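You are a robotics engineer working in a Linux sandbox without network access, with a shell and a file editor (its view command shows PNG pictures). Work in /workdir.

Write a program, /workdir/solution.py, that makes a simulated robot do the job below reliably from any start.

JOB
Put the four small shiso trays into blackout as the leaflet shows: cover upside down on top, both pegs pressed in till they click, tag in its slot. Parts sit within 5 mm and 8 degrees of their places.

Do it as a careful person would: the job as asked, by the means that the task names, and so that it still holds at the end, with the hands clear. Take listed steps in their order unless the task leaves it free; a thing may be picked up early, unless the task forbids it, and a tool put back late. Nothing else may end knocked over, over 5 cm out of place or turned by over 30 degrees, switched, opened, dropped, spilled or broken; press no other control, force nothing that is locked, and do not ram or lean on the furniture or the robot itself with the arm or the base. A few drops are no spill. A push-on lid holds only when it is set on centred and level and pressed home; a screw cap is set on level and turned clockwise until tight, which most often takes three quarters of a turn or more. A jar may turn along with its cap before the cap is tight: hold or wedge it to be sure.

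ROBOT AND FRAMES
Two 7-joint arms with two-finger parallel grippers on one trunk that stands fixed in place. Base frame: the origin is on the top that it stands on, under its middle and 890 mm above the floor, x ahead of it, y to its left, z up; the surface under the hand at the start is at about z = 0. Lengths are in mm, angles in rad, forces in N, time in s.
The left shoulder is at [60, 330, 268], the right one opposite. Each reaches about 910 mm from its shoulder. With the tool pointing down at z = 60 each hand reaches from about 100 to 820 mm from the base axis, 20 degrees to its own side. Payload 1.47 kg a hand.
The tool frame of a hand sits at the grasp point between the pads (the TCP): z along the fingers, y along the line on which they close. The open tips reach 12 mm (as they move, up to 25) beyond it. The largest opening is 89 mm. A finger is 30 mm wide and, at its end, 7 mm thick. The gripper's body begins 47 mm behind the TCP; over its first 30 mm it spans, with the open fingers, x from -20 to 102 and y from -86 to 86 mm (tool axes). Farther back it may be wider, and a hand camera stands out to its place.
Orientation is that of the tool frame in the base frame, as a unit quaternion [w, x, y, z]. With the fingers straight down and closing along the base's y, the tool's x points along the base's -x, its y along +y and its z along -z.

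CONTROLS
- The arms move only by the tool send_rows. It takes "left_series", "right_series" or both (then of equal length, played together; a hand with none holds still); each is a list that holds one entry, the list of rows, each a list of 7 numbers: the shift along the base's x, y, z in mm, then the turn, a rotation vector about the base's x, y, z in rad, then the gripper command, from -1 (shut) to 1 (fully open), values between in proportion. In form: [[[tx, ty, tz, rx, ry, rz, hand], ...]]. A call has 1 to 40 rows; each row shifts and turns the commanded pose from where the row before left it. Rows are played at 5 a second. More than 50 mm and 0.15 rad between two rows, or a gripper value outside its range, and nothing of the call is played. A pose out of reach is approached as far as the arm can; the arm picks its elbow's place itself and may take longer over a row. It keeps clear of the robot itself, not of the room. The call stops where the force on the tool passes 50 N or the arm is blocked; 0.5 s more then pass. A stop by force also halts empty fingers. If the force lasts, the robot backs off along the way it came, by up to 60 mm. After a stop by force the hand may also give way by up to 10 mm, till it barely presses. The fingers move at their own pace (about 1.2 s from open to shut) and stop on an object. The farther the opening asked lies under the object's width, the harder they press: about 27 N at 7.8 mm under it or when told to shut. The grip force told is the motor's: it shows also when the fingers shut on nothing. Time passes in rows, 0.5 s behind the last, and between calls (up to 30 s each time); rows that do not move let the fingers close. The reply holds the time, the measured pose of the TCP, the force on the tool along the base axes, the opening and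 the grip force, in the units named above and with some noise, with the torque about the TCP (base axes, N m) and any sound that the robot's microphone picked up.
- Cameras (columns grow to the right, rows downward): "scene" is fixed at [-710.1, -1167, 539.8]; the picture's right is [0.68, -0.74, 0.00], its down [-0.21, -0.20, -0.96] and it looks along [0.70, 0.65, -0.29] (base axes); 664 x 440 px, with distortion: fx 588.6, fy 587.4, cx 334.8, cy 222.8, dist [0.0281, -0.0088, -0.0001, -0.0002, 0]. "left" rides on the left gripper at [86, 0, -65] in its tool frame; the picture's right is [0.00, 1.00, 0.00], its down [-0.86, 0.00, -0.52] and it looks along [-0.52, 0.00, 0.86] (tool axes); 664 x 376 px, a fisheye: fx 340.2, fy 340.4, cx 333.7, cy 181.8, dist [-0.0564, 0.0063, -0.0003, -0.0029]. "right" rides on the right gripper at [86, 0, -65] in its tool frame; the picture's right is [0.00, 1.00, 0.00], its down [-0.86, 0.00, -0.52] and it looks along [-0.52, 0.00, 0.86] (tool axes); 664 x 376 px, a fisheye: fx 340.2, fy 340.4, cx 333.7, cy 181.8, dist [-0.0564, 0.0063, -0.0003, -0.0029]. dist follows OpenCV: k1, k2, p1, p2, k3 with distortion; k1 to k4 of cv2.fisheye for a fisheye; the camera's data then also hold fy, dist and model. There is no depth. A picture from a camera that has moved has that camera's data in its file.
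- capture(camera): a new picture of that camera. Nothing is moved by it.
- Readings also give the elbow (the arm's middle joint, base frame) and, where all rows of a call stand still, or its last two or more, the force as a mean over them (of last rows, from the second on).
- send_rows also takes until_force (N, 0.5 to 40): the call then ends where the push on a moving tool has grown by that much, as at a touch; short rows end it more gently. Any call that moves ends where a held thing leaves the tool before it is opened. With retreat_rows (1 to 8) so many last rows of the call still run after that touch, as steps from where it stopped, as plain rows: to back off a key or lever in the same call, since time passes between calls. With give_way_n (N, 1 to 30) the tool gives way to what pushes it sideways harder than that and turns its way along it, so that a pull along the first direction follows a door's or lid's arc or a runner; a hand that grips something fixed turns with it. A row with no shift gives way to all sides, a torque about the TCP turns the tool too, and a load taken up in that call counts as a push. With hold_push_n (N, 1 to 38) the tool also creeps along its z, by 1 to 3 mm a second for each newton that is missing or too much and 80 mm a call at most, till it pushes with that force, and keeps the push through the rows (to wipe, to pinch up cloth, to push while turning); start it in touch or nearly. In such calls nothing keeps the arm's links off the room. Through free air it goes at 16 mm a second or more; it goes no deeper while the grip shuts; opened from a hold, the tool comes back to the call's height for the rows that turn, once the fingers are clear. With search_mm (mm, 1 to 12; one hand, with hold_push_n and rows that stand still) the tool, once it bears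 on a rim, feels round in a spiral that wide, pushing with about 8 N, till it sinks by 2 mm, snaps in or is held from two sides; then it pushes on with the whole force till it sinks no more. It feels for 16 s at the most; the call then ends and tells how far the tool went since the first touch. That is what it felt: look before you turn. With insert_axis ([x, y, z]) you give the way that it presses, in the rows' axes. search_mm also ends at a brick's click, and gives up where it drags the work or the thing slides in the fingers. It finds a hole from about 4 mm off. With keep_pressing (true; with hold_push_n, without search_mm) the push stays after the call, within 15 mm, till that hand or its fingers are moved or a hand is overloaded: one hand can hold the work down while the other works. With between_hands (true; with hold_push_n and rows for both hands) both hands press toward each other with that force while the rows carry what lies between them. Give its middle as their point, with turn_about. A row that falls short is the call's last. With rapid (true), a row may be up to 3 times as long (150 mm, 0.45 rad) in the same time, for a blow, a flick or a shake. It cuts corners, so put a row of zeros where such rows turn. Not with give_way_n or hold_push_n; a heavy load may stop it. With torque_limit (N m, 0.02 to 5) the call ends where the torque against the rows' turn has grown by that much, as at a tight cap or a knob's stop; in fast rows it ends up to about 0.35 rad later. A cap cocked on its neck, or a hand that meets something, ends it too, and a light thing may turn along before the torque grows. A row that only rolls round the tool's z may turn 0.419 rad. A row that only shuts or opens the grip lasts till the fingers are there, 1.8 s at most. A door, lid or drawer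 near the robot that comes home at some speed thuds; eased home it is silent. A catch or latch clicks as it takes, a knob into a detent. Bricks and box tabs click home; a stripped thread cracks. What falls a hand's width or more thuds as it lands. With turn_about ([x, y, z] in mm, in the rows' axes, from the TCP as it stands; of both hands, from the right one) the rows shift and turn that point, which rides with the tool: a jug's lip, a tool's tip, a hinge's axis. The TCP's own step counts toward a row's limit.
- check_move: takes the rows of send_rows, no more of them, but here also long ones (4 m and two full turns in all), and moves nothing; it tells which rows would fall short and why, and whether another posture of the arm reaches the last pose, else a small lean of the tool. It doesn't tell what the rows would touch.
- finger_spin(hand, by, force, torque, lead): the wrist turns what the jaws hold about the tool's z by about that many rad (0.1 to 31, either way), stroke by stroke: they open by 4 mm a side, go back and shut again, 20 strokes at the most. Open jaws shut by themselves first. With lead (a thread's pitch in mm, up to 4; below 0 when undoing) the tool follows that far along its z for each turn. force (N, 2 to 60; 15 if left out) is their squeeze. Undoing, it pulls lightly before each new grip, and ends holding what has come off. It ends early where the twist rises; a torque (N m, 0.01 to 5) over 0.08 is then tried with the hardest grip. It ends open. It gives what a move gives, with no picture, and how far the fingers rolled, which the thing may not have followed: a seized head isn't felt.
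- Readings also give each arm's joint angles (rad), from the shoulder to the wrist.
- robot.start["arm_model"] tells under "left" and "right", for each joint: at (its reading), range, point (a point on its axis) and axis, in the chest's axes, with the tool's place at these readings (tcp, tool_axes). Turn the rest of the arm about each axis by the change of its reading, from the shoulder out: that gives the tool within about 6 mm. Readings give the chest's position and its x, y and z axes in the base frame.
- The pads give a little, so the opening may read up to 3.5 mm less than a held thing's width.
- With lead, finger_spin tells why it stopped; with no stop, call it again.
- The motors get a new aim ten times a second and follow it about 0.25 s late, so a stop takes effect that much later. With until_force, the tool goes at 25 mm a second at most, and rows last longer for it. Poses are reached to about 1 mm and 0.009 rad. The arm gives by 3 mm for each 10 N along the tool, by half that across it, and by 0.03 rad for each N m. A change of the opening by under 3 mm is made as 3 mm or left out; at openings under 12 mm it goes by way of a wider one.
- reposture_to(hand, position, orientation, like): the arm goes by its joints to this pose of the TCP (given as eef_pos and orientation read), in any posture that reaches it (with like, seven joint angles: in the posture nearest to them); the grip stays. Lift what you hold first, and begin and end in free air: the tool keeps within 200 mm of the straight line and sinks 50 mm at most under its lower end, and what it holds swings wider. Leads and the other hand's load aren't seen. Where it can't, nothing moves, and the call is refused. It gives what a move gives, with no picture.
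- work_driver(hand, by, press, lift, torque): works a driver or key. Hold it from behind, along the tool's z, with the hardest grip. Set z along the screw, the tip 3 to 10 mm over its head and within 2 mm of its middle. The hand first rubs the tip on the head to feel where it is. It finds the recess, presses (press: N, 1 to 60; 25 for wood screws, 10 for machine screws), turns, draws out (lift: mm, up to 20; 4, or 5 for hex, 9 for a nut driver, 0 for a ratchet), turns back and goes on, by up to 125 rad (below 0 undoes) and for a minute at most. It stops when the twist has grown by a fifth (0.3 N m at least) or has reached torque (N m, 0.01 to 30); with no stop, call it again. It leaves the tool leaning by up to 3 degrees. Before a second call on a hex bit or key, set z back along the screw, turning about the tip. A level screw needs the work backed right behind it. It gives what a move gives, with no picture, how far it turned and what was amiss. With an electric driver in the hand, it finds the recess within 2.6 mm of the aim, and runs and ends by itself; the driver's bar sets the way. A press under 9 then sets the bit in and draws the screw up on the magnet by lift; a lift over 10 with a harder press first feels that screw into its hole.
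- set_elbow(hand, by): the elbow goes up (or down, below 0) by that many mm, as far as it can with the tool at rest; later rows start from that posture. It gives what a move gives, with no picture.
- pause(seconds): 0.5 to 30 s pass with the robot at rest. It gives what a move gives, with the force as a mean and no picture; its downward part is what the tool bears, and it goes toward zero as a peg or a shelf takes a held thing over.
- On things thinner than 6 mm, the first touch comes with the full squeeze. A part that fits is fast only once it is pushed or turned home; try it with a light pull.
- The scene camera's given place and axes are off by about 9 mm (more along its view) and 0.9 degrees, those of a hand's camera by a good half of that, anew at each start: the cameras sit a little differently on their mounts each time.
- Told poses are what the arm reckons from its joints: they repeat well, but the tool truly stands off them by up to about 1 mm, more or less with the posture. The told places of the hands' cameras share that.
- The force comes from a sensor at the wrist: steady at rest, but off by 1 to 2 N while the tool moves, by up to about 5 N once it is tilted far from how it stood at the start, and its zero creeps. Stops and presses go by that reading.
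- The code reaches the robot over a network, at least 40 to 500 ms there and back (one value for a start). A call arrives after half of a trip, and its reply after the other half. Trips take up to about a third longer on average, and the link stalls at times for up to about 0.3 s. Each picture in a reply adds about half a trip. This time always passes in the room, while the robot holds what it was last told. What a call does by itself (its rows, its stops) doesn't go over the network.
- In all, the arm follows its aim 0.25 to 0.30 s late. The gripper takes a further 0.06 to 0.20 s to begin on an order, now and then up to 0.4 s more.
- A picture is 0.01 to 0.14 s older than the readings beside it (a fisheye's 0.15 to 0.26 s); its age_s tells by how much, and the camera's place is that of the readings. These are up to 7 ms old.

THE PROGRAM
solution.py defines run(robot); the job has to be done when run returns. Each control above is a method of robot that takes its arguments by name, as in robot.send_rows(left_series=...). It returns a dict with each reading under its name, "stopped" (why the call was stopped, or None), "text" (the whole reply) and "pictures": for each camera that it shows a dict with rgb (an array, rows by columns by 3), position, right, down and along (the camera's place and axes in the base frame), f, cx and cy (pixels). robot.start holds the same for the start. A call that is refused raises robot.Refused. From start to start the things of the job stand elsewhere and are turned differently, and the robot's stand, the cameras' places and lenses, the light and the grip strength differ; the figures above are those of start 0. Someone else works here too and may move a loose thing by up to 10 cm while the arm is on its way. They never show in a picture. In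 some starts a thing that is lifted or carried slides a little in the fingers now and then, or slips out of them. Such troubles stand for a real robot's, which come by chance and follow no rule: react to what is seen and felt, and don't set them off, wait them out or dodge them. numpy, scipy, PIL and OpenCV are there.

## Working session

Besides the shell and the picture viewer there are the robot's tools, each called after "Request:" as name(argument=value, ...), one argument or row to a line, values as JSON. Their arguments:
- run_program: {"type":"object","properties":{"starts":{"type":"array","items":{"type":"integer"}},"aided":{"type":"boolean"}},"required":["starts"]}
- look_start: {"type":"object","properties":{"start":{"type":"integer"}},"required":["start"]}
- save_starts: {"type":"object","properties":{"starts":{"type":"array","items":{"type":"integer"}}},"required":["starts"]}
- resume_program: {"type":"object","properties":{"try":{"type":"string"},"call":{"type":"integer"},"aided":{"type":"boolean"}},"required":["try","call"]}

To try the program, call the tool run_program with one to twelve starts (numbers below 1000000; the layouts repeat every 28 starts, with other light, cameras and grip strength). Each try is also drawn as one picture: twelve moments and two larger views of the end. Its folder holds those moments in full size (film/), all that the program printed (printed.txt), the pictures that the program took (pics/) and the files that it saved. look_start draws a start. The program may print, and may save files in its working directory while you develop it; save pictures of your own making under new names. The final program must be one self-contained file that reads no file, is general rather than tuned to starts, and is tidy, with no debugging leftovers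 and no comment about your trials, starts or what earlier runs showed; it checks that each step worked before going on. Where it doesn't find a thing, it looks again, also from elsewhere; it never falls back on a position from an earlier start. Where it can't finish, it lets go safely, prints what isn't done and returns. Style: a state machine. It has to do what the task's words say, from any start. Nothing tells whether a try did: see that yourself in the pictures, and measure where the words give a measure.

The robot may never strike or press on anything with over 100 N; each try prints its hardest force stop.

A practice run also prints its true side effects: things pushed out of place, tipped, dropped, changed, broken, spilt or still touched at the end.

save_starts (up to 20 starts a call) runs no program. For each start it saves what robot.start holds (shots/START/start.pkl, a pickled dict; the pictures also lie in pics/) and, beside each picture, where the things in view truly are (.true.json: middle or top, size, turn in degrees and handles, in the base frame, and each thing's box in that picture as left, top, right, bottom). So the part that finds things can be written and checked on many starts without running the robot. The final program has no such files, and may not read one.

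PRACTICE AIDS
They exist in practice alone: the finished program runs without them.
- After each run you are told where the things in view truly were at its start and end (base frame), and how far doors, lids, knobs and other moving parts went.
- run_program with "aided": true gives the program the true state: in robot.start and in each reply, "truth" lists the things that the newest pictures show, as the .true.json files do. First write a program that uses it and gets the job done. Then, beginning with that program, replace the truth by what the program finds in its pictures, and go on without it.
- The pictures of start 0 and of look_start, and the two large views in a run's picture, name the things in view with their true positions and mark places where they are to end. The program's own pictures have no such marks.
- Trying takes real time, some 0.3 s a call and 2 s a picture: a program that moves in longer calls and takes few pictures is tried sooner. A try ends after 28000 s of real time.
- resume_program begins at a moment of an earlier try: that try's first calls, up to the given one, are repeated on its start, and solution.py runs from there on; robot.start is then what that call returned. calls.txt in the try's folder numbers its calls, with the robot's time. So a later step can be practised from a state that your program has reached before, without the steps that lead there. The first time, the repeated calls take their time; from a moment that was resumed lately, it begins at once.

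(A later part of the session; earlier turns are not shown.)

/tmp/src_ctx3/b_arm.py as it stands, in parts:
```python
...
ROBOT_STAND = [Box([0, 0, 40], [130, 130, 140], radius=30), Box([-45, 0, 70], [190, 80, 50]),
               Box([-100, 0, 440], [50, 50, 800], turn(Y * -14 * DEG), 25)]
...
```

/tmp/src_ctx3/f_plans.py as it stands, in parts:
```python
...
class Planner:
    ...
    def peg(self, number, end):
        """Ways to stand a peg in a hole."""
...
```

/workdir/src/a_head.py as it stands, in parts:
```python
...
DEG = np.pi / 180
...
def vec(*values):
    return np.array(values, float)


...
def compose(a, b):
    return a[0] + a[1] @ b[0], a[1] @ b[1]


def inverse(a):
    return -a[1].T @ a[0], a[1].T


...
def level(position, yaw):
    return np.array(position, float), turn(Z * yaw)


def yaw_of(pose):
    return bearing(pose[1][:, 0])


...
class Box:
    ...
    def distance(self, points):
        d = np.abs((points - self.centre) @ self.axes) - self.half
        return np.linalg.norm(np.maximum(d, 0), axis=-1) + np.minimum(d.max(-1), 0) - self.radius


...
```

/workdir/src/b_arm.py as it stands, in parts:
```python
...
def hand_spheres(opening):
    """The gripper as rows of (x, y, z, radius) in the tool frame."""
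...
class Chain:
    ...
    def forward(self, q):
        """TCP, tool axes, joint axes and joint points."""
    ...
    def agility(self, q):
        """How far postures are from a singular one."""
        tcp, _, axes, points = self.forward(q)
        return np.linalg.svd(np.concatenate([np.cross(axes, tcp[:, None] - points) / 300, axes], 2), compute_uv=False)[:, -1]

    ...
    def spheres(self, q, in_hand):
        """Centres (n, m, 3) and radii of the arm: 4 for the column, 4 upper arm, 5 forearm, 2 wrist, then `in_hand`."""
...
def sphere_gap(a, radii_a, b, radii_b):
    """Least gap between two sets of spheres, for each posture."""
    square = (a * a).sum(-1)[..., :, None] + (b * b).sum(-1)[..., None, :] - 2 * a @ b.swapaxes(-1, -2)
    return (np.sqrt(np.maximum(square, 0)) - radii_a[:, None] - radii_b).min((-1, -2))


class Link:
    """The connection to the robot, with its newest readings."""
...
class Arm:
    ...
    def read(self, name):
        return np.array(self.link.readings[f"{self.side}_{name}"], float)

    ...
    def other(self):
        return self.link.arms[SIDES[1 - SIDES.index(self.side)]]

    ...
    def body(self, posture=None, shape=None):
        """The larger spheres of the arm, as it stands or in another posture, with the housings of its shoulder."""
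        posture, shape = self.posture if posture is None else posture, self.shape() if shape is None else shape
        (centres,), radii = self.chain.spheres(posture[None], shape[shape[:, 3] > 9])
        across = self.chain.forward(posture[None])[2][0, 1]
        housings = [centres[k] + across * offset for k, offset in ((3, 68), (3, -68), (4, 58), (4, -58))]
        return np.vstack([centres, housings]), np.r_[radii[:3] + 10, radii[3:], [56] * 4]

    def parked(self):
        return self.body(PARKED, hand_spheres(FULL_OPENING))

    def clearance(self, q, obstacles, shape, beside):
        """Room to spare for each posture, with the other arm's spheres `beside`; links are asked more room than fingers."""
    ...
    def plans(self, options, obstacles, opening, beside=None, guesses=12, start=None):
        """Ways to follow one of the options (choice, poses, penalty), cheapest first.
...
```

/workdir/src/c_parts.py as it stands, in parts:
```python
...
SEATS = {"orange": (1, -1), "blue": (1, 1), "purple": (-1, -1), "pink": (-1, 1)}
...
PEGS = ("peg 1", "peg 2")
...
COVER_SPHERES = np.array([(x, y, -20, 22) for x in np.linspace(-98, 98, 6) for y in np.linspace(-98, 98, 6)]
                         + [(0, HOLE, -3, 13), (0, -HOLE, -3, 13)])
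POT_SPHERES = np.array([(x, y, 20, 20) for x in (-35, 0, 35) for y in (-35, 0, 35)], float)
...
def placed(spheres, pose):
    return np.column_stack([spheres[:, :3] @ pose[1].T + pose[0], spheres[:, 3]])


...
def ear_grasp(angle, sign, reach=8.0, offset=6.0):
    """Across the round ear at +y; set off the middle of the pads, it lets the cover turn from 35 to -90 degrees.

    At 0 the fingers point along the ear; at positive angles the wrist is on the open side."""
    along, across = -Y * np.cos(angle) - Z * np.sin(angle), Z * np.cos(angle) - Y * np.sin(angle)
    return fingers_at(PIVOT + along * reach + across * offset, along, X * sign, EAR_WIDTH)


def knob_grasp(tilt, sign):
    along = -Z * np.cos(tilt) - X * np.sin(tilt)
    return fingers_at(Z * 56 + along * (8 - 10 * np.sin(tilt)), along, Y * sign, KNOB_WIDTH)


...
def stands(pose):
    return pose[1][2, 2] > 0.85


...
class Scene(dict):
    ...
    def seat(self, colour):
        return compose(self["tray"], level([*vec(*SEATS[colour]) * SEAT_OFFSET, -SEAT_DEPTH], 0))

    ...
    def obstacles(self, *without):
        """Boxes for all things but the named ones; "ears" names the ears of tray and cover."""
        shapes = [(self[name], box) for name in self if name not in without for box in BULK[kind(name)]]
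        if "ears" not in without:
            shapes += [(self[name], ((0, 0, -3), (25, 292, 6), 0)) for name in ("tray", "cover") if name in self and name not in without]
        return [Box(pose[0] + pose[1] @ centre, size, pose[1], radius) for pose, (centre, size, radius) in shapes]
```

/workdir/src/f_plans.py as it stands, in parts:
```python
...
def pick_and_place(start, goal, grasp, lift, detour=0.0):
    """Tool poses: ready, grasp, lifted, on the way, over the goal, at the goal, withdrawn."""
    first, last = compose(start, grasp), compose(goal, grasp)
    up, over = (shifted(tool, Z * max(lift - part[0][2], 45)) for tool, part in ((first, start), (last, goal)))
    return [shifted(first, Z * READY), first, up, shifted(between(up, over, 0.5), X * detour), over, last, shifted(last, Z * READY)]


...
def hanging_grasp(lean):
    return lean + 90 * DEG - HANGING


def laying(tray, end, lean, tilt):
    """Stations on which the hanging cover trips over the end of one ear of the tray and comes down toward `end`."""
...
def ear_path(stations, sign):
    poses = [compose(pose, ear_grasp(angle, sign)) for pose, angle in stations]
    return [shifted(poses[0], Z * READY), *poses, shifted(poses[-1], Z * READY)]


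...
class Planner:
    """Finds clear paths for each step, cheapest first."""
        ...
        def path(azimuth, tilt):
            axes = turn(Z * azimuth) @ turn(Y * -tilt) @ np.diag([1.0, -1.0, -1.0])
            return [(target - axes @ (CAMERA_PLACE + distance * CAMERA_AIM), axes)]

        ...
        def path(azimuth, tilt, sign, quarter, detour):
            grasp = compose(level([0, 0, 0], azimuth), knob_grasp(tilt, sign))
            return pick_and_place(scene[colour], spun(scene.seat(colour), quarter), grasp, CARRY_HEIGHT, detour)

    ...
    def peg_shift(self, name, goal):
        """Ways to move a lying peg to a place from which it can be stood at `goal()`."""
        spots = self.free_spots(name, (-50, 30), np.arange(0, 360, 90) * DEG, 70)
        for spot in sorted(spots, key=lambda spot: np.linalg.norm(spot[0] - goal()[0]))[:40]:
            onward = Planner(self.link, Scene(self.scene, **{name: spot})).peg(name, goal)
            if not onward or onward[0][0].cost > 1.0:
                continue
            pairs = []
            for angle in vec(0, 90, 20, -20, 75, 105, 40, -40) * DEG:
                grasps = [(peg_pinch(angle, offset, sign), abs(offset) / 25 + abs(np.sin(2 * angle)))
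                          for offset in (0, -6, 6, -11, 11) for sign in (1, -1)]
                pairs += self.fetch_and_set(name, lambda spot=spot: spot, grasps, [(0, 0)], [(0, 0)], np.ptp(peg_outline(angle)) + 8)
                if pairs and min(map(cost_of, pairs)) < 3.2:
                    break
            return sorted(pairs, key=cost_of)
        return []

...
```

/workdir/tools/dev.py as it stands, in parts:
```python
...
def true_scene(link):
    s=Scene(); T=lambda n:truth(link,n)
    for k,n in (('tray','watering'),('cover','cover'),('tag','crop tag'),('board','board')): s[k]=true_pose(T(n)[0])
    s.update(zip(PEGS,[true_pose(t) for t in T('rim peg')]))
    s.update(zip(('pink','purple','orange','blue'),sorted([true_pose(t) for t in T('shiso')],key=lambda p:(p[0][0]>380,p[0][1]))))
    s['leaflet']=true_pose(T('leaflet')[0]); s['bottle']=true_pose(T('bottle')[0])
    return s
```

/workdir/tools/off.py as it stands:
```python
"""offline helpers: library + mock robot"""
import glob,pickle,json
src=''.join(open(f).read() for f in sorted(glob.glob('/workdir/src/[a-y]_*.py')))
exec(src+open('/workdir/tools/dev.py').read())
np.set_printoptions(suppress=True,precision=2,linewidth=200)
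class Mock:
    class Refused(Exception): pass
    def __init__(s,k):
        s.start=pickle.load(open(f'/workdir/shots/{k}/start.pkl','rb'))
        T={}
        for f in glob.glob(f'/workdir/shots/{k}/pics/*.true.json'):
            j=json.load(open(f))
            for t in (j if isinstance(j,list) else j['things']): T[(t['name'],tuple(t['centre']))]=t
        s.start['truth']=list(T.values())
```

View /workdir/start0/pics/000_scene.png

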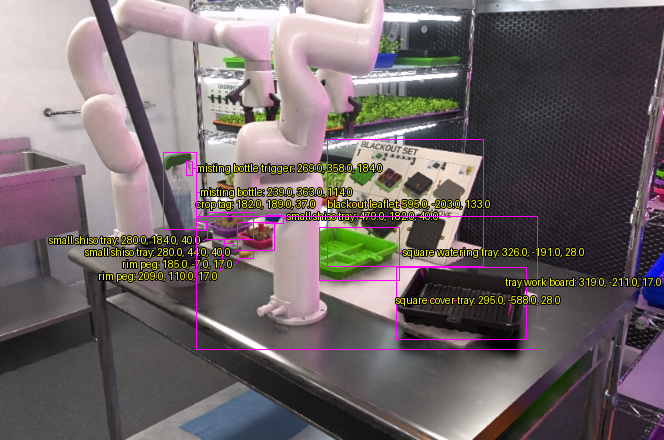

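```bash
cd /workdir && export OMP_NUM_THREADS=1 && sed -i 's/onward\[0\]\[0\].cost > 1.0/onward[0][0].cost > 1.8/' src/f_plans.py && (timeout 550 python3 /tmp/t5.py pc $(seq 0 2 27) > /tmp/o1.txt 2>&1 & timeout 550 python3 /tmp/t5.py pc $(seq 1 2 27) > /tmp/o2.txt 2>&1; wait); cat /tmp/o1.txt /tmp/o2.txt | sort -n
```

```text
0 l0.3 l0.7 r0.4 r0.4 lay lr32 cover r1.5 t 7
1 r0.3 l0.7 r0.5 r0.4 lay lr32 cover r2.2 t 5
2 l0.3 l0.4 l0.6 r0.3 lay lr38 cover r3.9 t 12
3 r0.3 l0.7 r0.6 r0.4 lay lr32 cover r2.1 t 7
4 l0.3 NONE l0.6 r0.4 lay lr23 cover NONE shift NONE t 43
5 NONE NONE l1.2 l0.3 lay lr28 cover r2.0 t 24
6 NONE l0.5 r1.1 l0.6 lay lr17 cover r3.0 t 13
7 l0.4 l1.1 l0.7 l0.9 lay lr12 cover r2.1 t 6
8 l0.3 l0.8 r0.5 r0.4 lay lr28 cover NONE shift r1.7 [ 220.97 -706.62   59.06] (29, 0, 0, 1, 170) t 10
9 r0.3 NONE r0.5 r0.4 lay lr31 cover r3.2 t 16
10 r0.3 l0.5 r0.4 r0.4 lay lr32 cover r2.4 t 6
11 r0.3 l0.6 r0.5 r0.4 lay lr32 cover r2.7 t 6
12 l0.3 l0.4 r1.1 l0.5 lay lr12 cover r4.1 t 8
13 l0.5 l0.7 l0.9 l0.3 lay 0 cover NONE shift NONE t 3
14 l0.3 l0.6 r0.7 r0.3 lay lr38 cover NONE shift r1.6 [ 402.23 -472.77   59.06] (6, 3.141592653589793, 3.141592653589793, 1, 170) t 9
15 r0.3 l0.5 r0.5 r0.4 lay lr32 cover r1.7 t 6
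16 r0.4 l0.3 l1.3 l0.4 lay lr38 cover r1.6 t 7
17 l1.0 l0.4 l0.9 l0.8 lay 0 cover NONE shift NONE t 4
18 l0.3 l0.5 r1.2 l0.6 lay lr12 cover r3.8 t 6
19 l1.4 l0.8 l0.4 l1.1 lay lr28 cover l2.7 t 4
20 l0.3 l1.2 l1.3 r0.4 lay lr38 cover r1.6 t 8
21 l0.3 l0.6 r0.5 r0.4 lay lr32 cover r2.0 t 6
22 r0.3 l0.6 r0.7 r0.4 lay lr32 cover r2.3 t 6
23 l0.3 l0.4 r1.1 r0.4 lay lr38 cover r2.2 t 6
24 r0.3 l0.7 r0.4 r0.4 lay lr32 cover r2.5 t 6
25 l1.4 l0.8 l0.4 l1.0 lay lr28 cover r6.1 t 4
26 l0.3 l0.4 r1.0 l0.4 lay lr11 cover r3.9 t 5
27 l1.4 l0.4 r0.7 r0.4 lay lr38 cover NONE shift r1.7 [ 357.62 -322.97   59.06] (22, 3.141592653589793, 3.141592653589793, 1, 170) t 13
```

```bash
cd /workdir && export OMP_NUM_THREADS=1 && cat > /tmp/lay.py <<'E'
exec(open('/workdir/tools/off.py').read())
import sys
for k in range(28):
    link=Link(Mock(k)); s=true_scene(link)
    f=lambda n:f"{n}({s[n][0][0]:.0f},{s[n][0][1]:.0f},{yaw_of(s[n])/DEG:.0f})"
    print(k,*[f(n) for n in ('board','tray','cover','orange','blue','purple','pink','tag','bottle')],*[f"peg({s[n][0][0]:.0f},{s[n][0][1]:.0f},{'S' if stands(s[n]) else 'L'})" for n in PEGS])
E
python3 /tmp/lay.py; cat /tmp/t6.py
```

```text
0 board(319,-211,0) tray(335,-191,-180) cover(295,-588,113) orange(418,44,0) blue(479,182,108) purple(280,184,-91) pink(280,44,91) tag(182,189,-180) bottle(239,363,0) peg(185,-7,L) peg(209,110,L)
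1 board(325,-200,0) tray(340,-180,-180) cover(284,-564,-112) orange(423,55,0) blue(499,314,169) purple(285,195,-91) pink(285,55,91) tag(187,200,-180) bottle(239,363,0) peg(171,19,L) peg(185,145,L)
2 board(318,-143,-1) tray(334,-123,179) cover(369,-530,90) orange(420,111,-1) blue(501,285,14) purple(342,289,4) pink(282,113,90) tag(186,259,179) bottle(239,413,0) peg(185,174,S) peg(148,121,L)
3 board(325,-200,0) tray(340,-180,-180) cover(276,-580,-1) orange(423,55,0) blue(463,320,-106) purple(285,215,-76) pink(285,55,91) tag(187,200,-180) bottle(239,363,0) peg(187,115,S) peg(187,55,S)
4 board(325,-100,0) tray(317,-66,-82) cover(307,-485,109) orange(423,155,0) blue(503,331,-6) purple(350,305,71) pink(285,155,91) tag(187,300,-180) bottle(239,463,0) peg(187,215,S) peg(187,117,L)
5 board(325,-200,0) tray(315,-209,-4) cover(313,-570,2) orange(471,101,161) blue(578,274,165) purple(285,195,-91) pink(295,38,-176) tag(187,200,-180) bottle(239,363,0) peg(187,115,S) peg(208,53,L)
6 board(325,-100,0) tray(293,-111,105) cover(320,-503,120) orange(467,177,1) blue(472,336,60) purple(285,295,-91) pink(285,155,91) tag(187,300,-180) bottle(239,463,0) peg(187,215,S) peg(178,115,L)
7 board(313,95,-1) tray(263,56,104) cover(287,-300,173) orange(417,347,-1) blue(474,543,-31) purple(290,517,-100) pink(279,351,90) tag(185,498,179) bottle(239,663,0) peg(183,413,S) peg(192,254,L)
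8 board(318,-234,0) tray(333,-214,-180) cover(318,-603,-165) orange(415,21,0) blue(467,221,92) purple(314,197,-88) pink(277,21,91) tag(179,166,-180) bottle(239,363,0) peg(208,42,L) peg(191,-12,L)
9 board(325,-200,0) tray(340,-180,-180) cover(259,-502,91) orange(423,55,0) blue(545,220,85) purple(285,195,-91) pink(285,55,91) tag(187,200,-180) bottle(239,363,0) peg(187,55,S) peg(170,-84,L)
10 board(325,-200,0) tray(340,-180,-180) cover(379,-572,89) orange(423,55,0) blue(427,268,-85) purple(285,195,-91) pink(262,68,176) tag(187,200,-180) bottle(239,363,0) peg(176,2,L) peg(171,-142,L)
11 board(325,-200,0) tray(340,-180,-180) cover(298,-580,-160) orange(423,55,0) blue(422,270,14) purple(285,195,-91) pink(285,55,91) tag(187,200,-180) bottle(239,363,0) peg(187,115,S) peg(187,55,S)
12 board(312,-125,-1) tray(247,-129,95) cover(290,-515,-20) orange(416,128,-1) blue(476,282,121) purple(281,271,-92) pink(278,131,90) tag(184,278,179) bottle(239,463,0) peg(182,193,S) peg(189,83,L)
13 board(325,-200,0) tray(291,-180,-81) cover(342,-604,-75) orange(423,55,0) blue(475,245,-166) purple(285,195,-91) pink(285,55,91) tag(187,200,-180) bottle(239,363,0) peg(187,115,S) peg(186,-4,L)
14 board(325,-150,0) tray(340,-130,-180) cover(345,-541,67) orange(423,105,0) blue(460,340,-133) purple(285,245,-91) pink(285,105,91) tag(187,250,-180) bottle(239,413,0) peg(187,165,S) peg(204,77,L)
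15 board(320,-194,0) tray(335,-174,-180) cover(293,-509,109) orange(420,60,0) blue(414,223,96) purple(283,201,-91) pink(282,61,91) tag(185,207,-180) bottle(239,363,0) peg(185,122,S) peg(173,-81,L)
16 board(318,-156,-1) tray(298,-139,10) cover(287,-501,160) orange(419,98,-1) blue(419,221,-89) purple(282,239,-92) pink(281,99,90) tag(184,245,179) bottle(239,413,0) peg(183,160,S) peg(183,100,S)
17 board(312,228,-1) tray(286,268,-89) cover(244,-68,-96) orange(416,480,-1) blue(440,721,10) purple(282,624,-92) pink(278,484,90) tag(184,631,179) bottle(239,763,0) peg(172,584,L) peg(118,475,L)
18 board(325,-100,0) tray(260,-130,94) cover(313,-467,101) orange(423,155,0) blue(539,300,158) purple(285,295,-91) pink(285,155,91) tag(187,300,-180) bottle(239,463,0) peg(187,215,S) peg(176,83,L)
19 board(320,202,0) tray(335,222,-180) cover(232,-120,-88) orange(419,457,0) blue(466,616,-105) purple(282,597,-91) pink(281,457,91) tag(184,603,-180) bottle(239,763,0) peg(190,392,L) peg(183,458,S)
20 board(325,-100,0) tray(340,-80,-180) cover(321,-459,179) orange(457,189,76) blue(547,331,91) purple(296,345,-99) pink(285,155,91) tag(187,300,-180) bottle(239,463,0) peg(187,215,S) peg(174,63,L)
21 board(313,-196,-1) tray(329,-176,179) cover(318,-573,-1) orange(417,57,-1) blue(475,228,-161) purple(282,200,-92) pink(279,60,90) tag(184,207,179) bottle(239,363,0) peg(209,101,L) peg(125,62,L)
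22 board(325,-200,0) tray(340,-180,-180) cover(288,-493,103) orange(423,55,0) blue(478,192,-162) purple(291,243,177) pink(285,55,91) tag(187,200,-180) bottle(239,363,0) peg(180,-52,L) peg(200,26,L)
23 board(319,-97,0) tray(335,-77,-180) cover(308,-500,97) orange(418,158,0) blue(458,373,-172) purple(281,299,-91) pink(280,159,91) tag(183,304,-180) bottle(239,463,0) peg(131,63,L) peg(182,112,L)
24 board(325,-200,0) tray(340,-180,-180) cover(338,-572,-169) orange(423,55,0) blue(450,254,140) purple(285,195,-91) pink(296,42,-172) tag(187,200,-180) bottle(239,363,0) peg(181,19,L) peg(178,-194,L)
25 board(325,200,0) tray(340,220,-180) cover(247,-114,100) orange(426,441,-97) blue(452,610,-56) purple(285,595,-91) pink(285,455,91) tag(187,600,-180) bottle(239,763,0) peg(187,515,S) peg(187,455,S)
26 board(324,-145,0) tray(273,-159,87) cover(327,-539,-98) orange(422,110,0) blue(459,275,-149) purple(283,250,-91) pink(284,110,91) tag(185,255,-180) bottle(239,463,0) peg(191,52,L) peg(209,166,L)
27 board(325,-150,0) tray(340,-130,-180) cover(309,-434,89) orange(463,135,-2) blue(492,277,-155) purple(285,245,-91) pink(285,105,91) tag(187,250,-180) bottle(239,413,0) peg(190,63,L) peg(219,108,L)
exec(open('/workdir/tools/off.py').read())
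import sys
for k in map(int,sys.argv[1:]):
    link=Link(Mock(k)); s=true_scene(link); P=Planner(link,s)
    for a in link.arms.values(): link.readings=dict(link.readings,**{a.side+'_joint angles':PARKED})
    for col in SEATS: s[col]=s.seat(col)
    s['cover']=s.lid()
    print('==',k)
    for e in (1,-1):
        for a in P.arms:
            o=[((t,sg,sw),visit(compose(spun(shifted(s.hole(e),Z*PEG_PROUD),sw*DEG),peg_grasp(t*DEG,sg))),0) for t in (32,45) for sg in (1,-1) for sw in range(-100,101,20)]
            ps=a.plans(o,s.obstacles('ears',*PEGS),29,guesses=16); b={}
            for p in ps: b.setdefault(p.choice,round(p.cost,1))
            print(' hole',s.hole(e)[0][:2],a.side,len(b),list(b.items())[:4])
    s.update(zip(PEGS,[s.hole(1),s.hole(-1)]))
    for nm,pose in (('pick',s['tag']),('place',s.slot())):
        for a in P.arms:
            o=[((t,sg,h),visit(compose(spun(pose,h*np.pi),tag_grasp(t*DEG,sg))),0) for t in (0,20,35,50,62,72) for sg in (1,-1) for h in (0,1)]
            ps=a.plans(o,s.obstacles('ears','tag'),20,guesses=24); b={}
            for p in ps: b.setdefault(p.choice,round(p.cost,1))
            print(' tag',nm,a.side,sorted(b.items()))
```

```bash
cd /workdir && export OMP_NUM_THREADS=1 && cat > /tmp/t8.py <<'E'
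exec(open('/workdir/tools/off.py').read())
import sys
def setup(k):
    link=Link(Mock(k)); s=true_scene(link); P=Planner(link,s)
    for a in link.arms.values(): link.readings=dict(link.readings,**{a.side+'_joint angles':PARKED})
    return link,s,P
def terms(a,q,obstacles,shape,beside):
    centres,radii=a.chain.spheres(q,shape)
    moving,padded=centres[:,4:],radii[4:]+np.clip(radii[4:]-10,0,30)*0.4
    o={'floor':((moving[...,2]-padded).min(1)+1).min()}
    for i,b in enumerate(obstacles+ROBOT_STAND):
        d=(b.distance(moving)-padded)
        if d.min()<0: o[f'box{i}{np.round(b.centre)}']=(round(d.min(),1),int(np.unravel_index(d.argmin(),d.shape)[1]+4))
    coarse=np.flatnonzero(radii>9); ends=coarse[coarse>=13]; hand=coarse[coarse>=15]
    o['ends']=(sphere_gap(centres[:,ends],radii[ends],centres[:,:8],radii[:8])+4).min()
    o['fore']=(sphere_gap(centres[:,10:13],radii[10:13],centres[:,:4],radii[:4])+10).min()
    o['col']=(sphere_gap(centres[:,15:],radii[15:],centres[:,:3],radii[:3])-32).min()
    o['hand']=(sphere_gap(centres[:,hand],radii[hand],centres[:,8:12],radii[8:12])+4).min()
    o['other']=(sphere_gap(centres[:,coarse],radii[coarse],*beside)-15).min()
    return {k:(v if isinstance(v,tuple) else round(v,1)) for k,v in o.items() if isinstance(v,tuple) or v<0}
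if __name__=='__main__':
  for k,col in ((4,'blue'),(5,'orange'),(6,'orange'),(9,'blue')):
    link,s,P=setup(k)
    for c in SEATS:
        if c==col: break
        s[c]=s.seat(c)
    print(k,col,s[col][0],s.seat(col)[0],s['leaflet'][0],yaw_of(s['leaflet'])/DEG)
    for a in P.arms:
        o=[(az,pick_and_place(s[col],s.seat(col),compose(level([0,0,0],az*DEG),knob_grasp(0,1)),100),0) for az in range(0,360,30)]
        ps=a.plans(o,s.obstacles(col),44)
        print('  ',a.side,len(ps))
        for p in ps[:2]:
            L=placed(POT_SPHERES,compose(inverse(p.path[1]),s[col])); 
            print('     ',p.choice,terms(a,p.postures[p.marks[2]:p.marks[4]+1],s.obstacles(col),np.vstack([hand_spheres(20),L]),a.other.parked()))
E
python3 /tmp/t8.py
```

```text
4 blue [503.  331.    5.5] [ 378.64 -112.73   14.  ] [ 498. -100.    0.] 0.0
   left 25
      150 {'box20[ 598. -100.   50.]': (np.float64(-4.0), 82)}
      150 {'box20[ 598. -100.   50.]': (np.float64(-4.0), 82)}
   right 0
5 orange [471.  101.    8.5] [ 365.87 -267.86   14.  ] [ 505.01 -207.69    0.  ] 1.0000000000000013
   left 14
      120 {'box20[ 605. -206.   50.]': (np.float64(-4.0), 74), 'box21[ 620. -206.   90.]': (np.float64(-1.2), 74)}
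      120 {'box20[ 605. -206.   50.]': (np.float64(-4.0), 74), 'box21[ 620. -206.   90.]': (np.float64(-1.2), 74)}
   right 23
      120 {'box20[ 605. -206.   50.]': (np.float64(-4.0), 74), 'box21[ 620. -206.   90.]': (np.float64(-1.2), 74)}
      150 {'box20[ 605. -206.   50.]': (np.float64(-4.0), 74), 'box21[ 620. -206.   90.]': (np.float64(-1.2), 74)}
6 orange [467.  177.    8.5] [332.08 -43.58  14.  ] [ 498. -100.    0.] 0.0
   left 25
      90 {'box20[ 598. -100.   50.]': (np.float64(-4.0), 80), 'box21[ 613. -100.   90.]': (np.float64(-0.6), 80)}
      30 {'box20[ 598. -100.   50.]': (np.float64(-4.0), 80), 'box21[ 613. -100.   90.]': (np.float64(-0.6), 80)}
   right 17
      270 {'box20[ 598. -100.   50.]': (np.float64(-4.0), 80), 'box21[ 613. -100.   90.]': (np.float64(-0.6), 80)}
      240 {'box20[ 598. -100.   50.]': (np.float64(-4.0), 80), 'box21[ 613. -100.   90.]': (np.float64(-0.6), 80)}
9 blue [545.  220.    0.5] [ 285.2 -234.8   14. ] [ 498. -200.    0.] 0.0
   left 28
      0 {'box20[ 598. -200.   50.]': (np.float64(-4.0), 74)}
      300 {'box20[ 598. -200.   50.]': (np.float64(-4.0), 74)}
   right 0
```

```bash
cd /workdir && export OMP_NUM_THREADS=1 && cat > /tmp/t9.py <<'E'
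__name__='x'
exec(open('/tmp/t8.py').read())
from collections import Counter
for k in map(int,sys.argv[1:]):
    link,s,P=setup(k)
    for c in SEATS: s[c]=s.seat(c)
    print('==',k,s['tray'][0],yaw_of(s['tray'])/DEG)
    obs=s.obstacles('ears','cover')
    for a in P.arms:
      for end in (1,-1):
        for sign in (1,-1):
          for lean in (-20,5,30):
            for tilt in (0,25):
                o=[(0,ear_path(laying(s['tray'],end,lean*DEG,tilt*DEG),sign)[1:],0)]
                oc=a.clearance; a.clearance=lambda q,*x:np.full(len(q),10.)
                ps=a.plans(o,obs,40,guesses=40); a.clearance=oc
                if not ps: continue
                r=[(a.clearance(p.postures,obs,hand_spheres(40),a.other.parked()).min(),i) for i,p in enumerate(ps)]
                m,i=max(r); p=ps[i]
                load=placed(COVER_SPHERES,inverse(ear_grasp(hanging_grasp(lean*DEG),sign)))
                if m>-25: print(a.side,end,sign,lean,tilt,len(ps),round(m,1),terms(a,p.postures,obs,hand_spheres(40),a.other.parked()),'load',terms(a,p.postures[:p.marks[1]+1],[],np.vstack([hand_spheres(20),load]),a.other.parked()))
E
python3 /tmp/t9.py 13 17 | sed 's/np.float64//g'
```

```text
== 13 [ 290.59 -180.11   48.  ] -81.0
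left 1 1 -20 0 17 -0.3 {'other': (-0.3)} load {'other': (-25.8)}
left 1 1 5 0 11 4.8 {} load {'other': (-25.8)}
left 1 1 30 0 10 4.8 {} load {'other': (-25.8)}
left -1 1 5 0 18 -9.8 {'other': (-9.8)} load {}
left -1 1 30 0 20 -10.9 {'other': (-10.9)} load {}
right 1 1 -20 0 10 4.8 {} load {'ends': (-0.1), 'col': (-32.8)}
right 1 1 5 0 11 4.8 {} load {'ends': (-0.1), 'col': (-32.7)}
right 1 1 30 0 15 4.8 {} load {'ends': (-0.1), 'col': (-32.8)}
== 17 [285.84 268.    48.  ] -89.00000000000001
left 1 1 -20 0 14 4.8 {} load {'ends': (-26.5), 'col': (-57.7)}
left 1 1 5 0 11 4.8 {} load {'ends': (-26.5), 'col': (-57.7)}
left 1 1 30 0 7 4.8 {} load {'ends': (-26.5), 'col': (-57.7)}
left 1 -1 -20 0 19 -24.2 {'box20[615. 260.  90.]': ((-24.2), 72)} load {'ends': (-26.5), 'col': (-57.7)}
left 1 -1 5 0 17 -24.2 {'box20[615. 260.  90.]': ((-24.2), 72)} load {'ends': (-26.5), 'col': (-57.7)}
left 1 -1 30 0 17 -24.8 {'box20[615. 260.  90.]': ((-24.8), 72)} load {'ends': (-26.5), 'col': (-57.7)}
right 1 1 -20 0 19 -23.2 {'other': (-23.2)} load {'other': (-50.7)}
right 1 1 5 0 18 4.8 {} load {'other': (-50.7)}
right 1 -1 -20 0 23 -24.2 {'box20[615. 260.  90.]': ((-24.2), 72)} load {'other': (-50.7)}
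right 1 -1 5 0 19 -24.2 {'box20[615. 260.  90.]': ((-24.2), 72), 'box25[-100.    0.  440.]': ((-0.3), 8)} load {'box2[-100.    0.  440.]': ((-0.3), 8), 'other': (-50.7)}
```

```bash
cd /workdir && export OMP_NUM_THREADS=1 && cat > /tmp/t9.py <<'E'
__name__='x'
exec(open('/tmp/t8.py').read())
for k,side in ((13,'left'),(17,'right')):
    link,s,P=setup(k)
    for c in SEATS: s[c]=s.seat(c)
    print('==',k,s['tray'][0],yaw_of(s['tray'])/DEG)
    obs=s.obstacles('ears','cover'); a=link.arms[side]
    for sign in (1,-1):
          for lean in (5,30,45,55):
                o=[(0,ear_path(laying(s['tray'],-1,lean*DEG,0),sign)[1:],0)]
                oc=a.clearance; a.clearance=lambda q,*x:np.full(len(q),10.)
                ps=a.plans(o,obs,40,guesses=80); a.clearance=oc
                if not ps: print(sign,lean,'no IK'); continue
                for j1 in (-.3,0.1,0.5,0.9,1.3):
                    pk=PARKED.copy(); pk[0]=j1; B=a.other.body(pk,hand_spheres(89))
                    r=[(a.clearance(p.postures,obs,hand_spheres(40),B).min(),i) for i,p in enumerate(ps)]
                    m,i=max(r); p=ps[i]
                    cs,rs=a.chain.spheres(p.postures,hand_spheres(40)); co=np.flatnonzero(rs>9)
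                    d=np.linalg.norm(cs[:,co,None]-B[0],axis=-1)-rs[co,None]-B[1]; w=np.unravel_index(d.argmin(),d.shape)
                    print(sign,lean,'j1',j1,len(ps),round(m,1),'cost',round(p.cost,1),terms(a,p.postures,obs,hand_spheres(40),B),'step',w[0],'of',len(cs),cs[w[0],co[w[1]]],rs[co[w[1]]],'vs',w[2],B[0][w[2]],B[1][w[2]])
E
python3 /tmp/t9.py 13 17 | sed 's/np.float64//g'
```

```text
== 13 [ 290.59 -180.11   48.  ] -81.0
1 5 j1 -0.3 43 -23.6 cost 1.0 {'other': (-23.6)} step 15 of 16 [ 110.83 -208.58  245.06] 21.0 vs 36 [  80.09 -265.24  268.1 ] 56.0
1 5 j1 0.1 43 -9.8 cost 1.0 {'other': (-9.8)} step 15 of 16 [ 110.83 -208.58  245.06] 21.0 vs 36 [  53.21 -262.54  268.1 ] 56.0
1 5 j1 0.5 43 4.8 cost 0.9 {} step 15 of 16 [ 110.83 -208.58  245.06] 21.0 vs 36 [  27.4  -270.53  268.1 ] 56.0
1 5 j1 0.9 43 4.8 cost 0.9 {} step 13 of 16 [ 152.36 -202.04  272.86] 48.0 vs 3 [  60.  -330.2  268.1] 72.0
1 5 j1 1.3 43 4.8 cost 0.9 {} step 13 of 16 [ 152.36 -202.04  272.86] 48.0 vs 3 [  60.  -330.2  268.1] 72.0
1 30 j1 -0.3 40 -25.1 cost 0.6 {'other': (-25.1)} step 10 of 16 [ 111.37 -208.5   251.41] 21.0 vs 36 [  80.09 -265.24  268.1 ] 56.0
1 30 j1 0.1 40 -10.9 cost 0.6 {'other': (-10.9)} step 10 of 16 [ 111.37 -208.5   251.41] 21.0 vs 36 [  53.21 -262.54  268.1 ] 56.0
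1 30 j1 0.5 40 4.8 cost 0.7 {} step 10 of 16 [ 111.37 -208.5   251.41] 21.0 vs 36 [  27.4  -270.53  268.1 ] 56.0
1 30 j1 0.9 40 4.8 cost 0.7 {} step 11 of 16 [ 150.09 -216.54  246.14] 38.0 vs 3 [  60.  -330.2  268.1] 72.0
1 30 j1 1.3 40 4.8 cost 0.7 {} step 11 of 16 [ 150.09 -216.54  246.14] 38.0 vs 3 [  60.  -330.2  268.1] 72.0
1 45 j1 -0.3 27 -29.7 cost 0.7 {'other': (-29.7)} step 9 of 16 [ 107.06 -209.18  272.31] 21.0 vs 36 [  80.09 -265.24  268.1 ] 56.0
1 45 j1 0.1 27 -16.1 cost 0.7 {'other': (-16.1)} step 9 of 16 [ 107.06 -209.18  272.31] 21.0 vs 36 [  53.21 -262.54  268.1 ] 56.0
1 45 j1 0.5 27 4.8 cost 0.8 {} step 9 of 16 [ 107.06 -209.18  272.31] 21.0 vs 36 [  27.4  -270.53  268.1 ] 56.0
1 45 j1 0.9 27 4.8 cost 0.8 {} step 10 of 16 [ 145.82 -217.22  272.3 ] 38.0 vs 3 [  60.  -330.2  268.1] 72.0
1 45 j1 1.3 27 4.8 cost 0.8 {} step 10 of 16 [ 145.82 -217.22  272.3 ] 38.0 vs 3 [  60.  -330.2  268.1] 72.0
1 55 j1 -0.3 29 -32.6 cost 0.7 {'other': (-32.6)} step 9 of 16 [ 101.82 -210.01  268.78] 21.0 vs 36 [  80.09 -265.24  268.1 ] 56.0
1 55 j1 0.1 29 -20.4 cost 0.7 {'other': (-20.4)} step 9 of 16 [ 101.82 -210.01  268.78] 21.0 vs 36 [  53.21 -262.54  268.1 ] 56.0
1 55 j1 0.5 29 3.9 cost 0.8 {} step 9 of 16 [ 101.82 -210.01  268.78] 21.0 vs 36 [  27.4  -270.53  268.1 ] 56.0
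1 55 j1 0.9 29 4.8 cost 1.9 {} step 10 of 16 [ 141.04 -217.97  271.26] 38.0 vs 3 [  60.  -330.2  268.1] 72.0
1 55 j1 1.3 29 4.8 cost 1.9 {} step 10 of 16 [ 141.04 -217.97  271.26] 38.0 vs 3 [  60.  -330.2  268.1] 72.0
-1 5 j1 -0.3 22 -38.6 cost 1.8 {'other': (-38.6)} step 9 of 16 [  82.8  -213.02  249.77] 23.0 vs 36 [  80.09 -265.24  268.1 ] 56.0
-1 5 j1 0.1 22 -33.5 cost 0.7 {'other': (-33.5)} step 9 of 16 [  82.8  -213.02  249.77] 23.0 vs 36 [  53.21 -262.54  268.1 ] 56.0
-1 5 j1 0.5 22 -12.1 cost 0.7 {'other': (-12.1)} step 9 of 16 [  82.8  -213.02  249.77] 23.0 vs 36 [  27.4  -270.53  268.1 ] 56.0
-1 5 j1 0.9 22 4.8 cost 0.9 {} step 14 of 16 [  63.42 -216.09  179.56] 23.0 vs 2 [  60.  -330.2  188.1] 66.0
-1 5 j1 1.3 22 4.8 cost 0.9 {} step 14 of 16 [  63.42 -216.09  179.56] 23.0 vs 2 [  60.  -330.2  188.1] 66.0
-1 30 j1 -0.3 27 -40.4 cost 2.1 {'other': (-40.4)} step 8 of 16 [  86.7  -212.4   262.17] 23.0 vs 36 [  80.09 -265.24  268.1 ] 56.0
-1 30 j1 0.1 27 -34.0 cost 2.1 {'other': (-34.0)} step 9 of 16 [  72.76 -214.61  237.81] 23.0 vs 36 [  53.21 -262.54  268.1 ] 56.0
-1 30 j1 0.5 27 -15.9 cost 1.0 {'other': (-15.9)} step 9 of 16 [  72.76 -214.61  237.81] 23.0 vs 36 [  27.4  -270.53  268.1 ] 56.0
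-1 30 j1 0.9 27 4.8 cost 0.6 {} step 9 of 16 [  72.76 -214.61  237.81] 23.0 vs 36 [   6.73 -287.93  268.1 ] 56.0
-1 30 j1 1.3 27 4.8 cost 0.6 {} step 11 of 16 [  62.36 -216.26  189.57] 23.0 vs 2 [  60.  -330.2  188.1] 66.0
-1 45 j1 -0.3 25 -39.6 cost 3.8 {'box22[239. 363. 100.]': ((-26.1), 5), 'other': (-39.6)} step 8 of 16 [  80.23 -213.43  251.61] 23.0 vs 36 [  80.09 -265.24  268.1 ] 56.0
-1 45 j1 0.1 25 -35.6 cost 3.8 {'box22[239. 363. 100.]': ((-26.1), 5), 'other': (-35.6)} step 8 of 16 [  80.23 -213.43  251.61] 23.0 vs 36 [  53.21 -262.54  268.1 ] 56.0
-1 45 j1 0.5 25 -16.0 cost 0.5 {'other': (-16.0)} step 9 of 16 [  67.41 -215.46  230.1 ] 23.0 vs 36 [  27.4  -270.53  268.1 ] 56.0
-1 45 j1 0.9 25 4.8 cost 0.7 {} step 9 of 16 [  67.41 -215.46  230.1 ] 23.0 vs 36 [   6.73 -287.93  268.1 ] 56.0
-1 45 j1 1.3 25 4.8 cost 0.7 {} step 11 of 16 [  59.61 -216.69  186.31] 23.0 vs 2 [  60.  -330.2  188.1] 66.0
-1 55 j1 -0.3 35 -39.7 cost 1.2 {'other': (-39.7)} step 7 of 16 [  89.5  -211.96  263.45] 23.0 vs 36 [  80.09 -265.24  268.1 ] 56.0
-1 55 j1 0.1 35 -35.2 cost 1.4 {'box25[-100.    0.  440.]': ((-29.0), 8), 'other': (-35.2)} step 8 of 16 [  76.46 -214.03  244.25] 23.0 vs 36 [  53.21 -262.54  268.1 ] 56.0
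-1 55 j1 0.5 35 -15.5 cost 1.9 {'other': (-15.5)} step 8 of 16 [  76.46 -214.03  244.25] 23.0 vs 36 [  27.4  -270.53  268.1 ] 56.0
-1 55 j1 0.9 35 4.8 cost 0.8 {} step 9 of 16 [  64.14 -215.98  224.76] 23.0 vs 36 [   6.73 -287.93  268.1 ] 56.0
-1 55 j1 1.3 35 4.8 cost 0.8 {} step 11 of 16 [  57.84 -216.98  184.09] 23.0 vs 2 [  60.  -330.2  188.1] 66.0
== 17 [285.84 268.    48.  ] -89.00000000000001
1 5 no IK
1 30 j1 -0.3 40 -62.4 cost 1.0 {'other': (-62.4)} step 10 of 16 [104.42 264.83 251.41] 21.0 vs 37 [ 80.09 265.04 268.2 ] 56.0
1 30 j1 0.1 40 -38.1 cost 1.0 {'other': (-38.1)} step 10 of 16 [104.42 264.83 251.41] 21.0 vs 37 [ 53.21 262.34 268.2 ] 56.0
1 30 j1 0.5 40 -27.5 cost 0.9 {'other': (-27.5)} step 13 of 16 [145.9  265.54 272.86] 48.0 vs 3 [ 60.  330.  268.2] 72.0
1 30 j1 0.9 40 -27.5 cost 0.9 {'other': (-27.5)} step 13 of 16 [145.9  265.54 272.86] 48.0 vs 3 [ 60.  330.  268.2] 72.0
1 30 j1 1.3 40 -40.0 cost 0.9 {'other': (-40.0)} step 9 of 16 [151.12 289.65 271.06] 33.0 vs 36 [125.52 348.19 268.2 ] 56.0
1 45 j1 -0.3 41 -71.6 cost 1.4 {'other': (-71.6)} step 9 of 16 [100.05 264.76 272.31] 21.0 vs 37 [ 80.09 265.04 268.2 ] 56.0
1 45 j1 0.1 41 -44.9 cost 1.4 {'other': (-44.9)} step 9 of 16 [100.05 264.76 272.31] 21.0 vs 37 [ 53.21 262.34 268.2 ] 56.0
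1 45 j1 0.5 41 -32.9 cost 0.9 {'other': (-32.9)} step 10 of 16 [136.83 279.4  272.3 ] 38.0 vs 3 [ 60.  330.  268.2] 72.0
1 45 j1 0.9 41 -32.9 cost 0.9 {'other': (-32.9)} step 10 of 16 [136.83 279.4  272.3 ] 38.0 vs 3 [ 60.  330.  268.2] 72.0
1 45 j1 1.3 41 -42.7 cost 0.9 {'other': (-42.7)} step 9 of 16 [143.2  289.51 269.25] 33.0 vs 36 [125.52 348.19 268.2 ] 56.0
1 55 j1 -0.3 29 -77.3 cost 1.9 {'other': (-77.3)} step 9 of 16 [ 94.75 264.66 268.78] 21.0 vs 37 [ 80.09 265.04 268.2 ] 56.0
1 55 j1 0.1 29 -50.4 cost 1.9 {'other': (-50.4)} step 9 of 16 [ 94.75 264.66 268.78] 21.0 vs 37 [ 53.21 262.34 268.2 ] 56.0
1 55 j1 0.5 29 -36.9 cost 0.9 {'other': (-36.9)} step 10 of 16 [131.99 279.32 271.26] 38.0 vs 3 [ 60.  330.  268.2] 72.0
1 55 j1 0.9 29 -36.9 cost 0.9 {'other': (-36.9)} step 10 of 16 [131.99 279.32 271.26] 38.0 vs 3 [ 60.  330.  268.2] 72.0
1 55 j1 1.3 29 -43.9 cost 1.9 {'other': (-43.9)} step 9 of 16 [137.99 289.42 267.74] 33.0 vs 36 [125.52 348.19 268.2 ] 56.0
-1 5 no IK
-1 30 j1 -0.3 27 -87.9 cost 3.6 {'other': (-87.9)} step 8 of 16 [ 79.44 264.4  262.17] 23.0 vs 37 [ 80.09 265.04 268.2 ] 56.0
-1 30 j1 0.1 27 -67.0 cost 1.8 {'other': (-67.0)} step 8 of 16 [ 79.44 264.4  262.17] 23.0 vs 37 [ 53.21 262.34 268.2 ] 56.0
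-1 30 j1 0.5 27 -45.0 cost 3.6 {'other': (-45.0)} step 9 of 16 [ 65.33 264.15 237.81] 23.0 vs 37 [ 27.4  270.32 268.2 ] 56.0
-1 30 j1 0.9 27 -41.3 cost 3.6 {'other': (-41.3)} step 8 of 16 [ 79.44 264.4  262.17] 23.0 vs 3 [ 60.  330.  268.2] 72.0
-1 30 j1 1.3 27 -41.3 cost 3.6 {'other': (-41.3)} step 11 of 16 [138.46 307.43 281.07] 15.0 vs 36 [125.52 348.19 268.2 ] 56.0
-1 45 j1 -0.3 28 -86.2 cost 1.6 {'other': (-86.2)} step 7 of 16 [ 86.34 264.52 272.89] 23.0 vs 37 [ 80.09 265.04 268.2 ] 56.0
-1 45 j1 0.1 28 -68.2 cost 4.1 {'other': (-68.2)} step 8 of 16 [ 72.89 264.28 251.61] 23.0 vs 37 [ 53.21 262.34 268.2 ] 56.0
-1 45 j1 0.5 28 -45.2 cost 3.1 {'other': (-45.2)} step 8 of 16 [ 72.89 264.28 251.61] 23.0 vs 37 [ 27.4  270.32 268.2 ] 56.0
-1 45 j1 0.9 28 -41.0 cost 3.4 {'other': (-41.0)} step 8 of 16 [ 72.89 264.28 251.61] 23.0 vs 3 [ 60.  330.  268.2] 72.0
-1 45 j1 1.3 28 -42.7 cost 0.7 {'other': (-42.7)} step 11 of 16 [132.75 307.33 280.43] 15.0 vs 36 [125.52 348.19 268.2 ] 56.0
-1 55 j1 -0.3 30 -88.7 cost 1.6 {'other': (-88.7)} step 7 of 16 [ 82.27 264.45 263.45] 23.0 vs 37 [ 80.09 265.04 268.2 ] 56.0
-1 55 j1 0.1 30 -65.2 cost 1.7 {'other': (-65.2)} step 8 of 16 [ 69.08 264.21 244.25] 23.0 vs 37 [ 53.21 262.34 268.2 ] 56.0
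-1 55 j1 0.5 30 -45.5 cost 1.7 {'other': (-45.5)} step 8 of 16 [ 69.08 264.21 244.25] 23.0 vs 37 [ 27.4  270.32 268.2 ] 56.0
-1 55 j1 0.9 30 -40.6 cost 1.7 {'other': (-40.6)} step 7 of 16 [ 82.27 264.45 263.45] 23.0 vs 3 [ 60.  330.  268.2] 72.0
-1 55 j1 1.3 30 -43.9 cost 0.7 {'other': (-43.9)} step 9 of 16 [137.99 289.42 267.74] 33.0 vs 36 [125.52 348.19 268.2 ] 56.0
```

```bash
cd /workdir && export OMP_NUM_THREADS=1 && cat > /tmp/t9.py <<'E'
__name__='x'
exec(open('/tmp/t8.py').read())
link,s,P=setup(0)
for q in (PARKED,vec(.6,-.75,-1.05,1.95,-.6,1.85,-1.2),vec(.6,-.75,-1.5,1.95,-.6,1.85,-1.2),vec(.6,-.6,-1.5,1.95,-.5,1.5,-1.2),vec(.6,-.5,-1.5,1.9,-.5,1.4,-1.2)):
  for a in P.arms:
    t,R,ax,p=a.chain.forward(q[None]); print(a.side,q,'tcp',t[0],'z',R[0][:,2],'x',R[0][:,0],'elbow',p[0,3],'wrist',p[0,4],'J2 axis',ax[0,1],'agil',a.chain.agility(q[None]))
print(a.chain.low,a.chain.high)
E
python3 /tmp/t9.py
```

```text
left [ 0.1  -0.75 -1.05  1.95 -0.6   1.85 -1.2 ] tcp [ 95.38 682.77 320.23] z [-0.13 -0.19 -0.97] x [ 0.93 -0.36 -0.05] elbow [-114.94  393.27  500.24] wrist [ 77.87 676.32 577.88] J2 axis [0.1 1.  0. ] agil [0.38]
right [ 0.1  -0.75 -1.05  1.95 -0.6   1.85 -1.2 ] tcp [  95.37 -682.97  320.32] z [-0.13  0.19 -0.97] x [ 0.93  0.36 -0.05] elbow [-114.82 -393.4   500.3 ] wrist [  77.95 -676.48  577.92] J2 axis [-0.1  1.   0. ] agil [0.38]
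left [ 0.6  -0.75 -1.05  1.95 -0.6   1.85 -1.2 ] tcp [260.26 622.76 320.23] z [-0.21 -0.11 -0.97] x [ 0.64 -0.77 -0.05] elbow [-63.11 469.52 500.24] wrist [241.81 625.49 577.88] J2 axis [0.56 0.83 0.  ] agil [0.38]
right [ 0.6  -0.75 -1.05  1.95 -0.6   1.85 -1.2 ] tcp [ 260.25 -622.96  320.32] z [-0.21  0.11 -0.97] x [ 0.64  0.77 -0.05] elbow [ -63.03 -469.61  500.3 ] wrist [ 241.85 -625.62  577.92] J2 axis [-0.56  0.83  0.  ] agil [0.38]
left [ 0.6  -0.75 -1.5   1.95 -0.6   1.85 -1.2 ] tcp [153.73 671.48 212.68] z [-0.28 -0.43 -0.86] x [ 0.85 -0.52 -0.02] elbow [-72.8  484.4  484.95] wrist [168.18 738.79 461.66] J2 axis [0.56 0.83 0.  ] agil [0.35]
right [ 0.6  -0.75 -1.5   1.95 -0.6   1.85 -1.2 ] tcp [ 153.72 -671.68  212.78] z [-0.28  0.43 -0.86] x [ 0.85  0.52 -0.02] elbow [ -72.7  -484.5   485.03] wrist [ 168.24 -738.91  461.72] J2 axis [-0.56  0.83  0.  ] agil [0.35]
left [ 0.6  -0.6  -1.5   1.95 -0.5   1.5  -1.2 ] tcp [232.36 714.97 225.41] z [-0.07 -0.22 -0.97] x [ 0.89 -0.46  0.04] elbow [-44.23 464.85 511.97] wrist [193.37 721.55 480.69] J2 axis [0.56 0.83 0.  ] agil [0.29]
right [ 0.6  -0.6  -1.5   1.95 -0.5   1.5  -1.2 ] tcp [ 232.34 -715.15  225.49] z [-0.07  0.22 -0.97] x [0.89 0.46 0.04] elbow [ -44.12 -464.95  512.02] wrist [ 193.43 -721.67  480.73] J2 axis [-0.56  0.83  0.  ] agil [0.29]
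left [ 0.6 -0.5 -1.5  1.9 -0.5  1.4 -1.2] tcp [249.03 750.43 253.77] z [-0.05 -0.07 -1.  ] x [ 0.9  -0.43 -0.02] elbow [-23.47 450.65 526.97] wrist [205.87 715.78 506.09] J2 axis [0.56 0.83 0.  ] agil [0.25]
right [ 0.6 -0.5 -1.5  1.9 -0.5  1.4 -1.2] tcp [ 249.01 -750.6   253.85] z [-0.05  0.07 -1.  ] x [ 0.9   0.43 -0.02] elbow [ -23.35 -450.74  527.01] wrist [ 205.94 -715.9   506.12] J2 axis [-0.56  0.83  0.  ] agil [0.25]
[-3.05 -2.02 -3.05 -0.05 -3.05 -1.66 -3.05] [3.05 2.06 3.05 3.16 3.05 3.11 3.05]
```

```bash
cd /workdir && export OMP_NUM_THREADS=1 && cat > /tmp/t9.py <<'E'
__name__='x'
exec(open('/tmp/t8.py').read())
link,s,P=setup(0)
for q in (vec(.6,-.9,-1.2,1.85,-.8,1.8,-1.2),vec(.6,-.75,-1.3,1.7,-.7,1.6,-1.2),vec(.6,-.7,-1.4,1.55,-.7,1.5,-1.2),vec(.6,-.7,-1.3,1.6,-.7,1.5,-1.2)):
  for a in P.arms[:1]:
    t,R,ax,p=a.chain.forward(q[None]); print(a.side,q,'tcp',t[0],'z',R[0][:,2],'x',R[0][:,0],'elbow',p[0,3],'wrist',p[0,4],'J2 axis',ax[0,1],'agil',a.chain.agility(q[None]))
E
python3 /tmp/t9.py; python3 - <<'E'
from PIL import Image
import glob
ims=[Image.open(f'/workdir/shots/{k}/pics/'+[f for f in sorted(__import__('os').listdir(f'/workdir/shots/{k}/pics')) if f.endswith('scene.png')][0]) for k in (4,13,17,27)]
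W=Image.new('RGB',(1328,880))
for i,im in enumerate(ims): W.paste(im,(664*(i%2),440*(i//2)))
W.save('/workdir/view/a.png')
E
```

```text
left [ 0.6  -0.9  -1.2   1.85 -0.8   1.8  -1.2 ] tcp [212.04 726.09 297.83] z [-0.1  -0.08 -0.99] x [ 0.77 -0.63 -0.02] elbow [-91.79 493.25 465.06] wrist [170.71 709.61 552.29] J2 axis [0.56 0.83 0.  ] agil [0.38]
left [ 0.6  -0.75 -1.3   1.7  -0.7   1.6  -1.2 ] tcp [233.71 783.75 337.73] z [ 0.06  0.02 -1.  ] x [ 0.87 -0.49  0.04] elbow [-67.56 478.67 492.  ] wrist [160.68 730.71 579.77] J2 axis [0.56 0.83 0.  ] agil [0.31]
left [ 0.6  -0.7  -1.4   1.55 -0.7   1.5  -1.2 ] tcp [200.25 851.7  372.73] z [ 0.12  0.15 -0.98] x [ 0.94 -0.34  0.07] elbow [-60.72 475.38 497.89] wrist [120.45 758.36 599.99] J2 axis [0.56 0.83 0.  ] agil [0.28]
left [ 0.6 -0.7 -1.3  1.6 -0.7  1.5 -1.2] tcp [242.78 821.59 388.15] z [ 0.15  0.16 -0.98] x [ 0.89 -0.45  0.06] elbow [-58.13 472.22 501.19] wrist [151.63 731.04 612.26] J2 axis [0.56 0.83 0.  ] agil [0.29]
```

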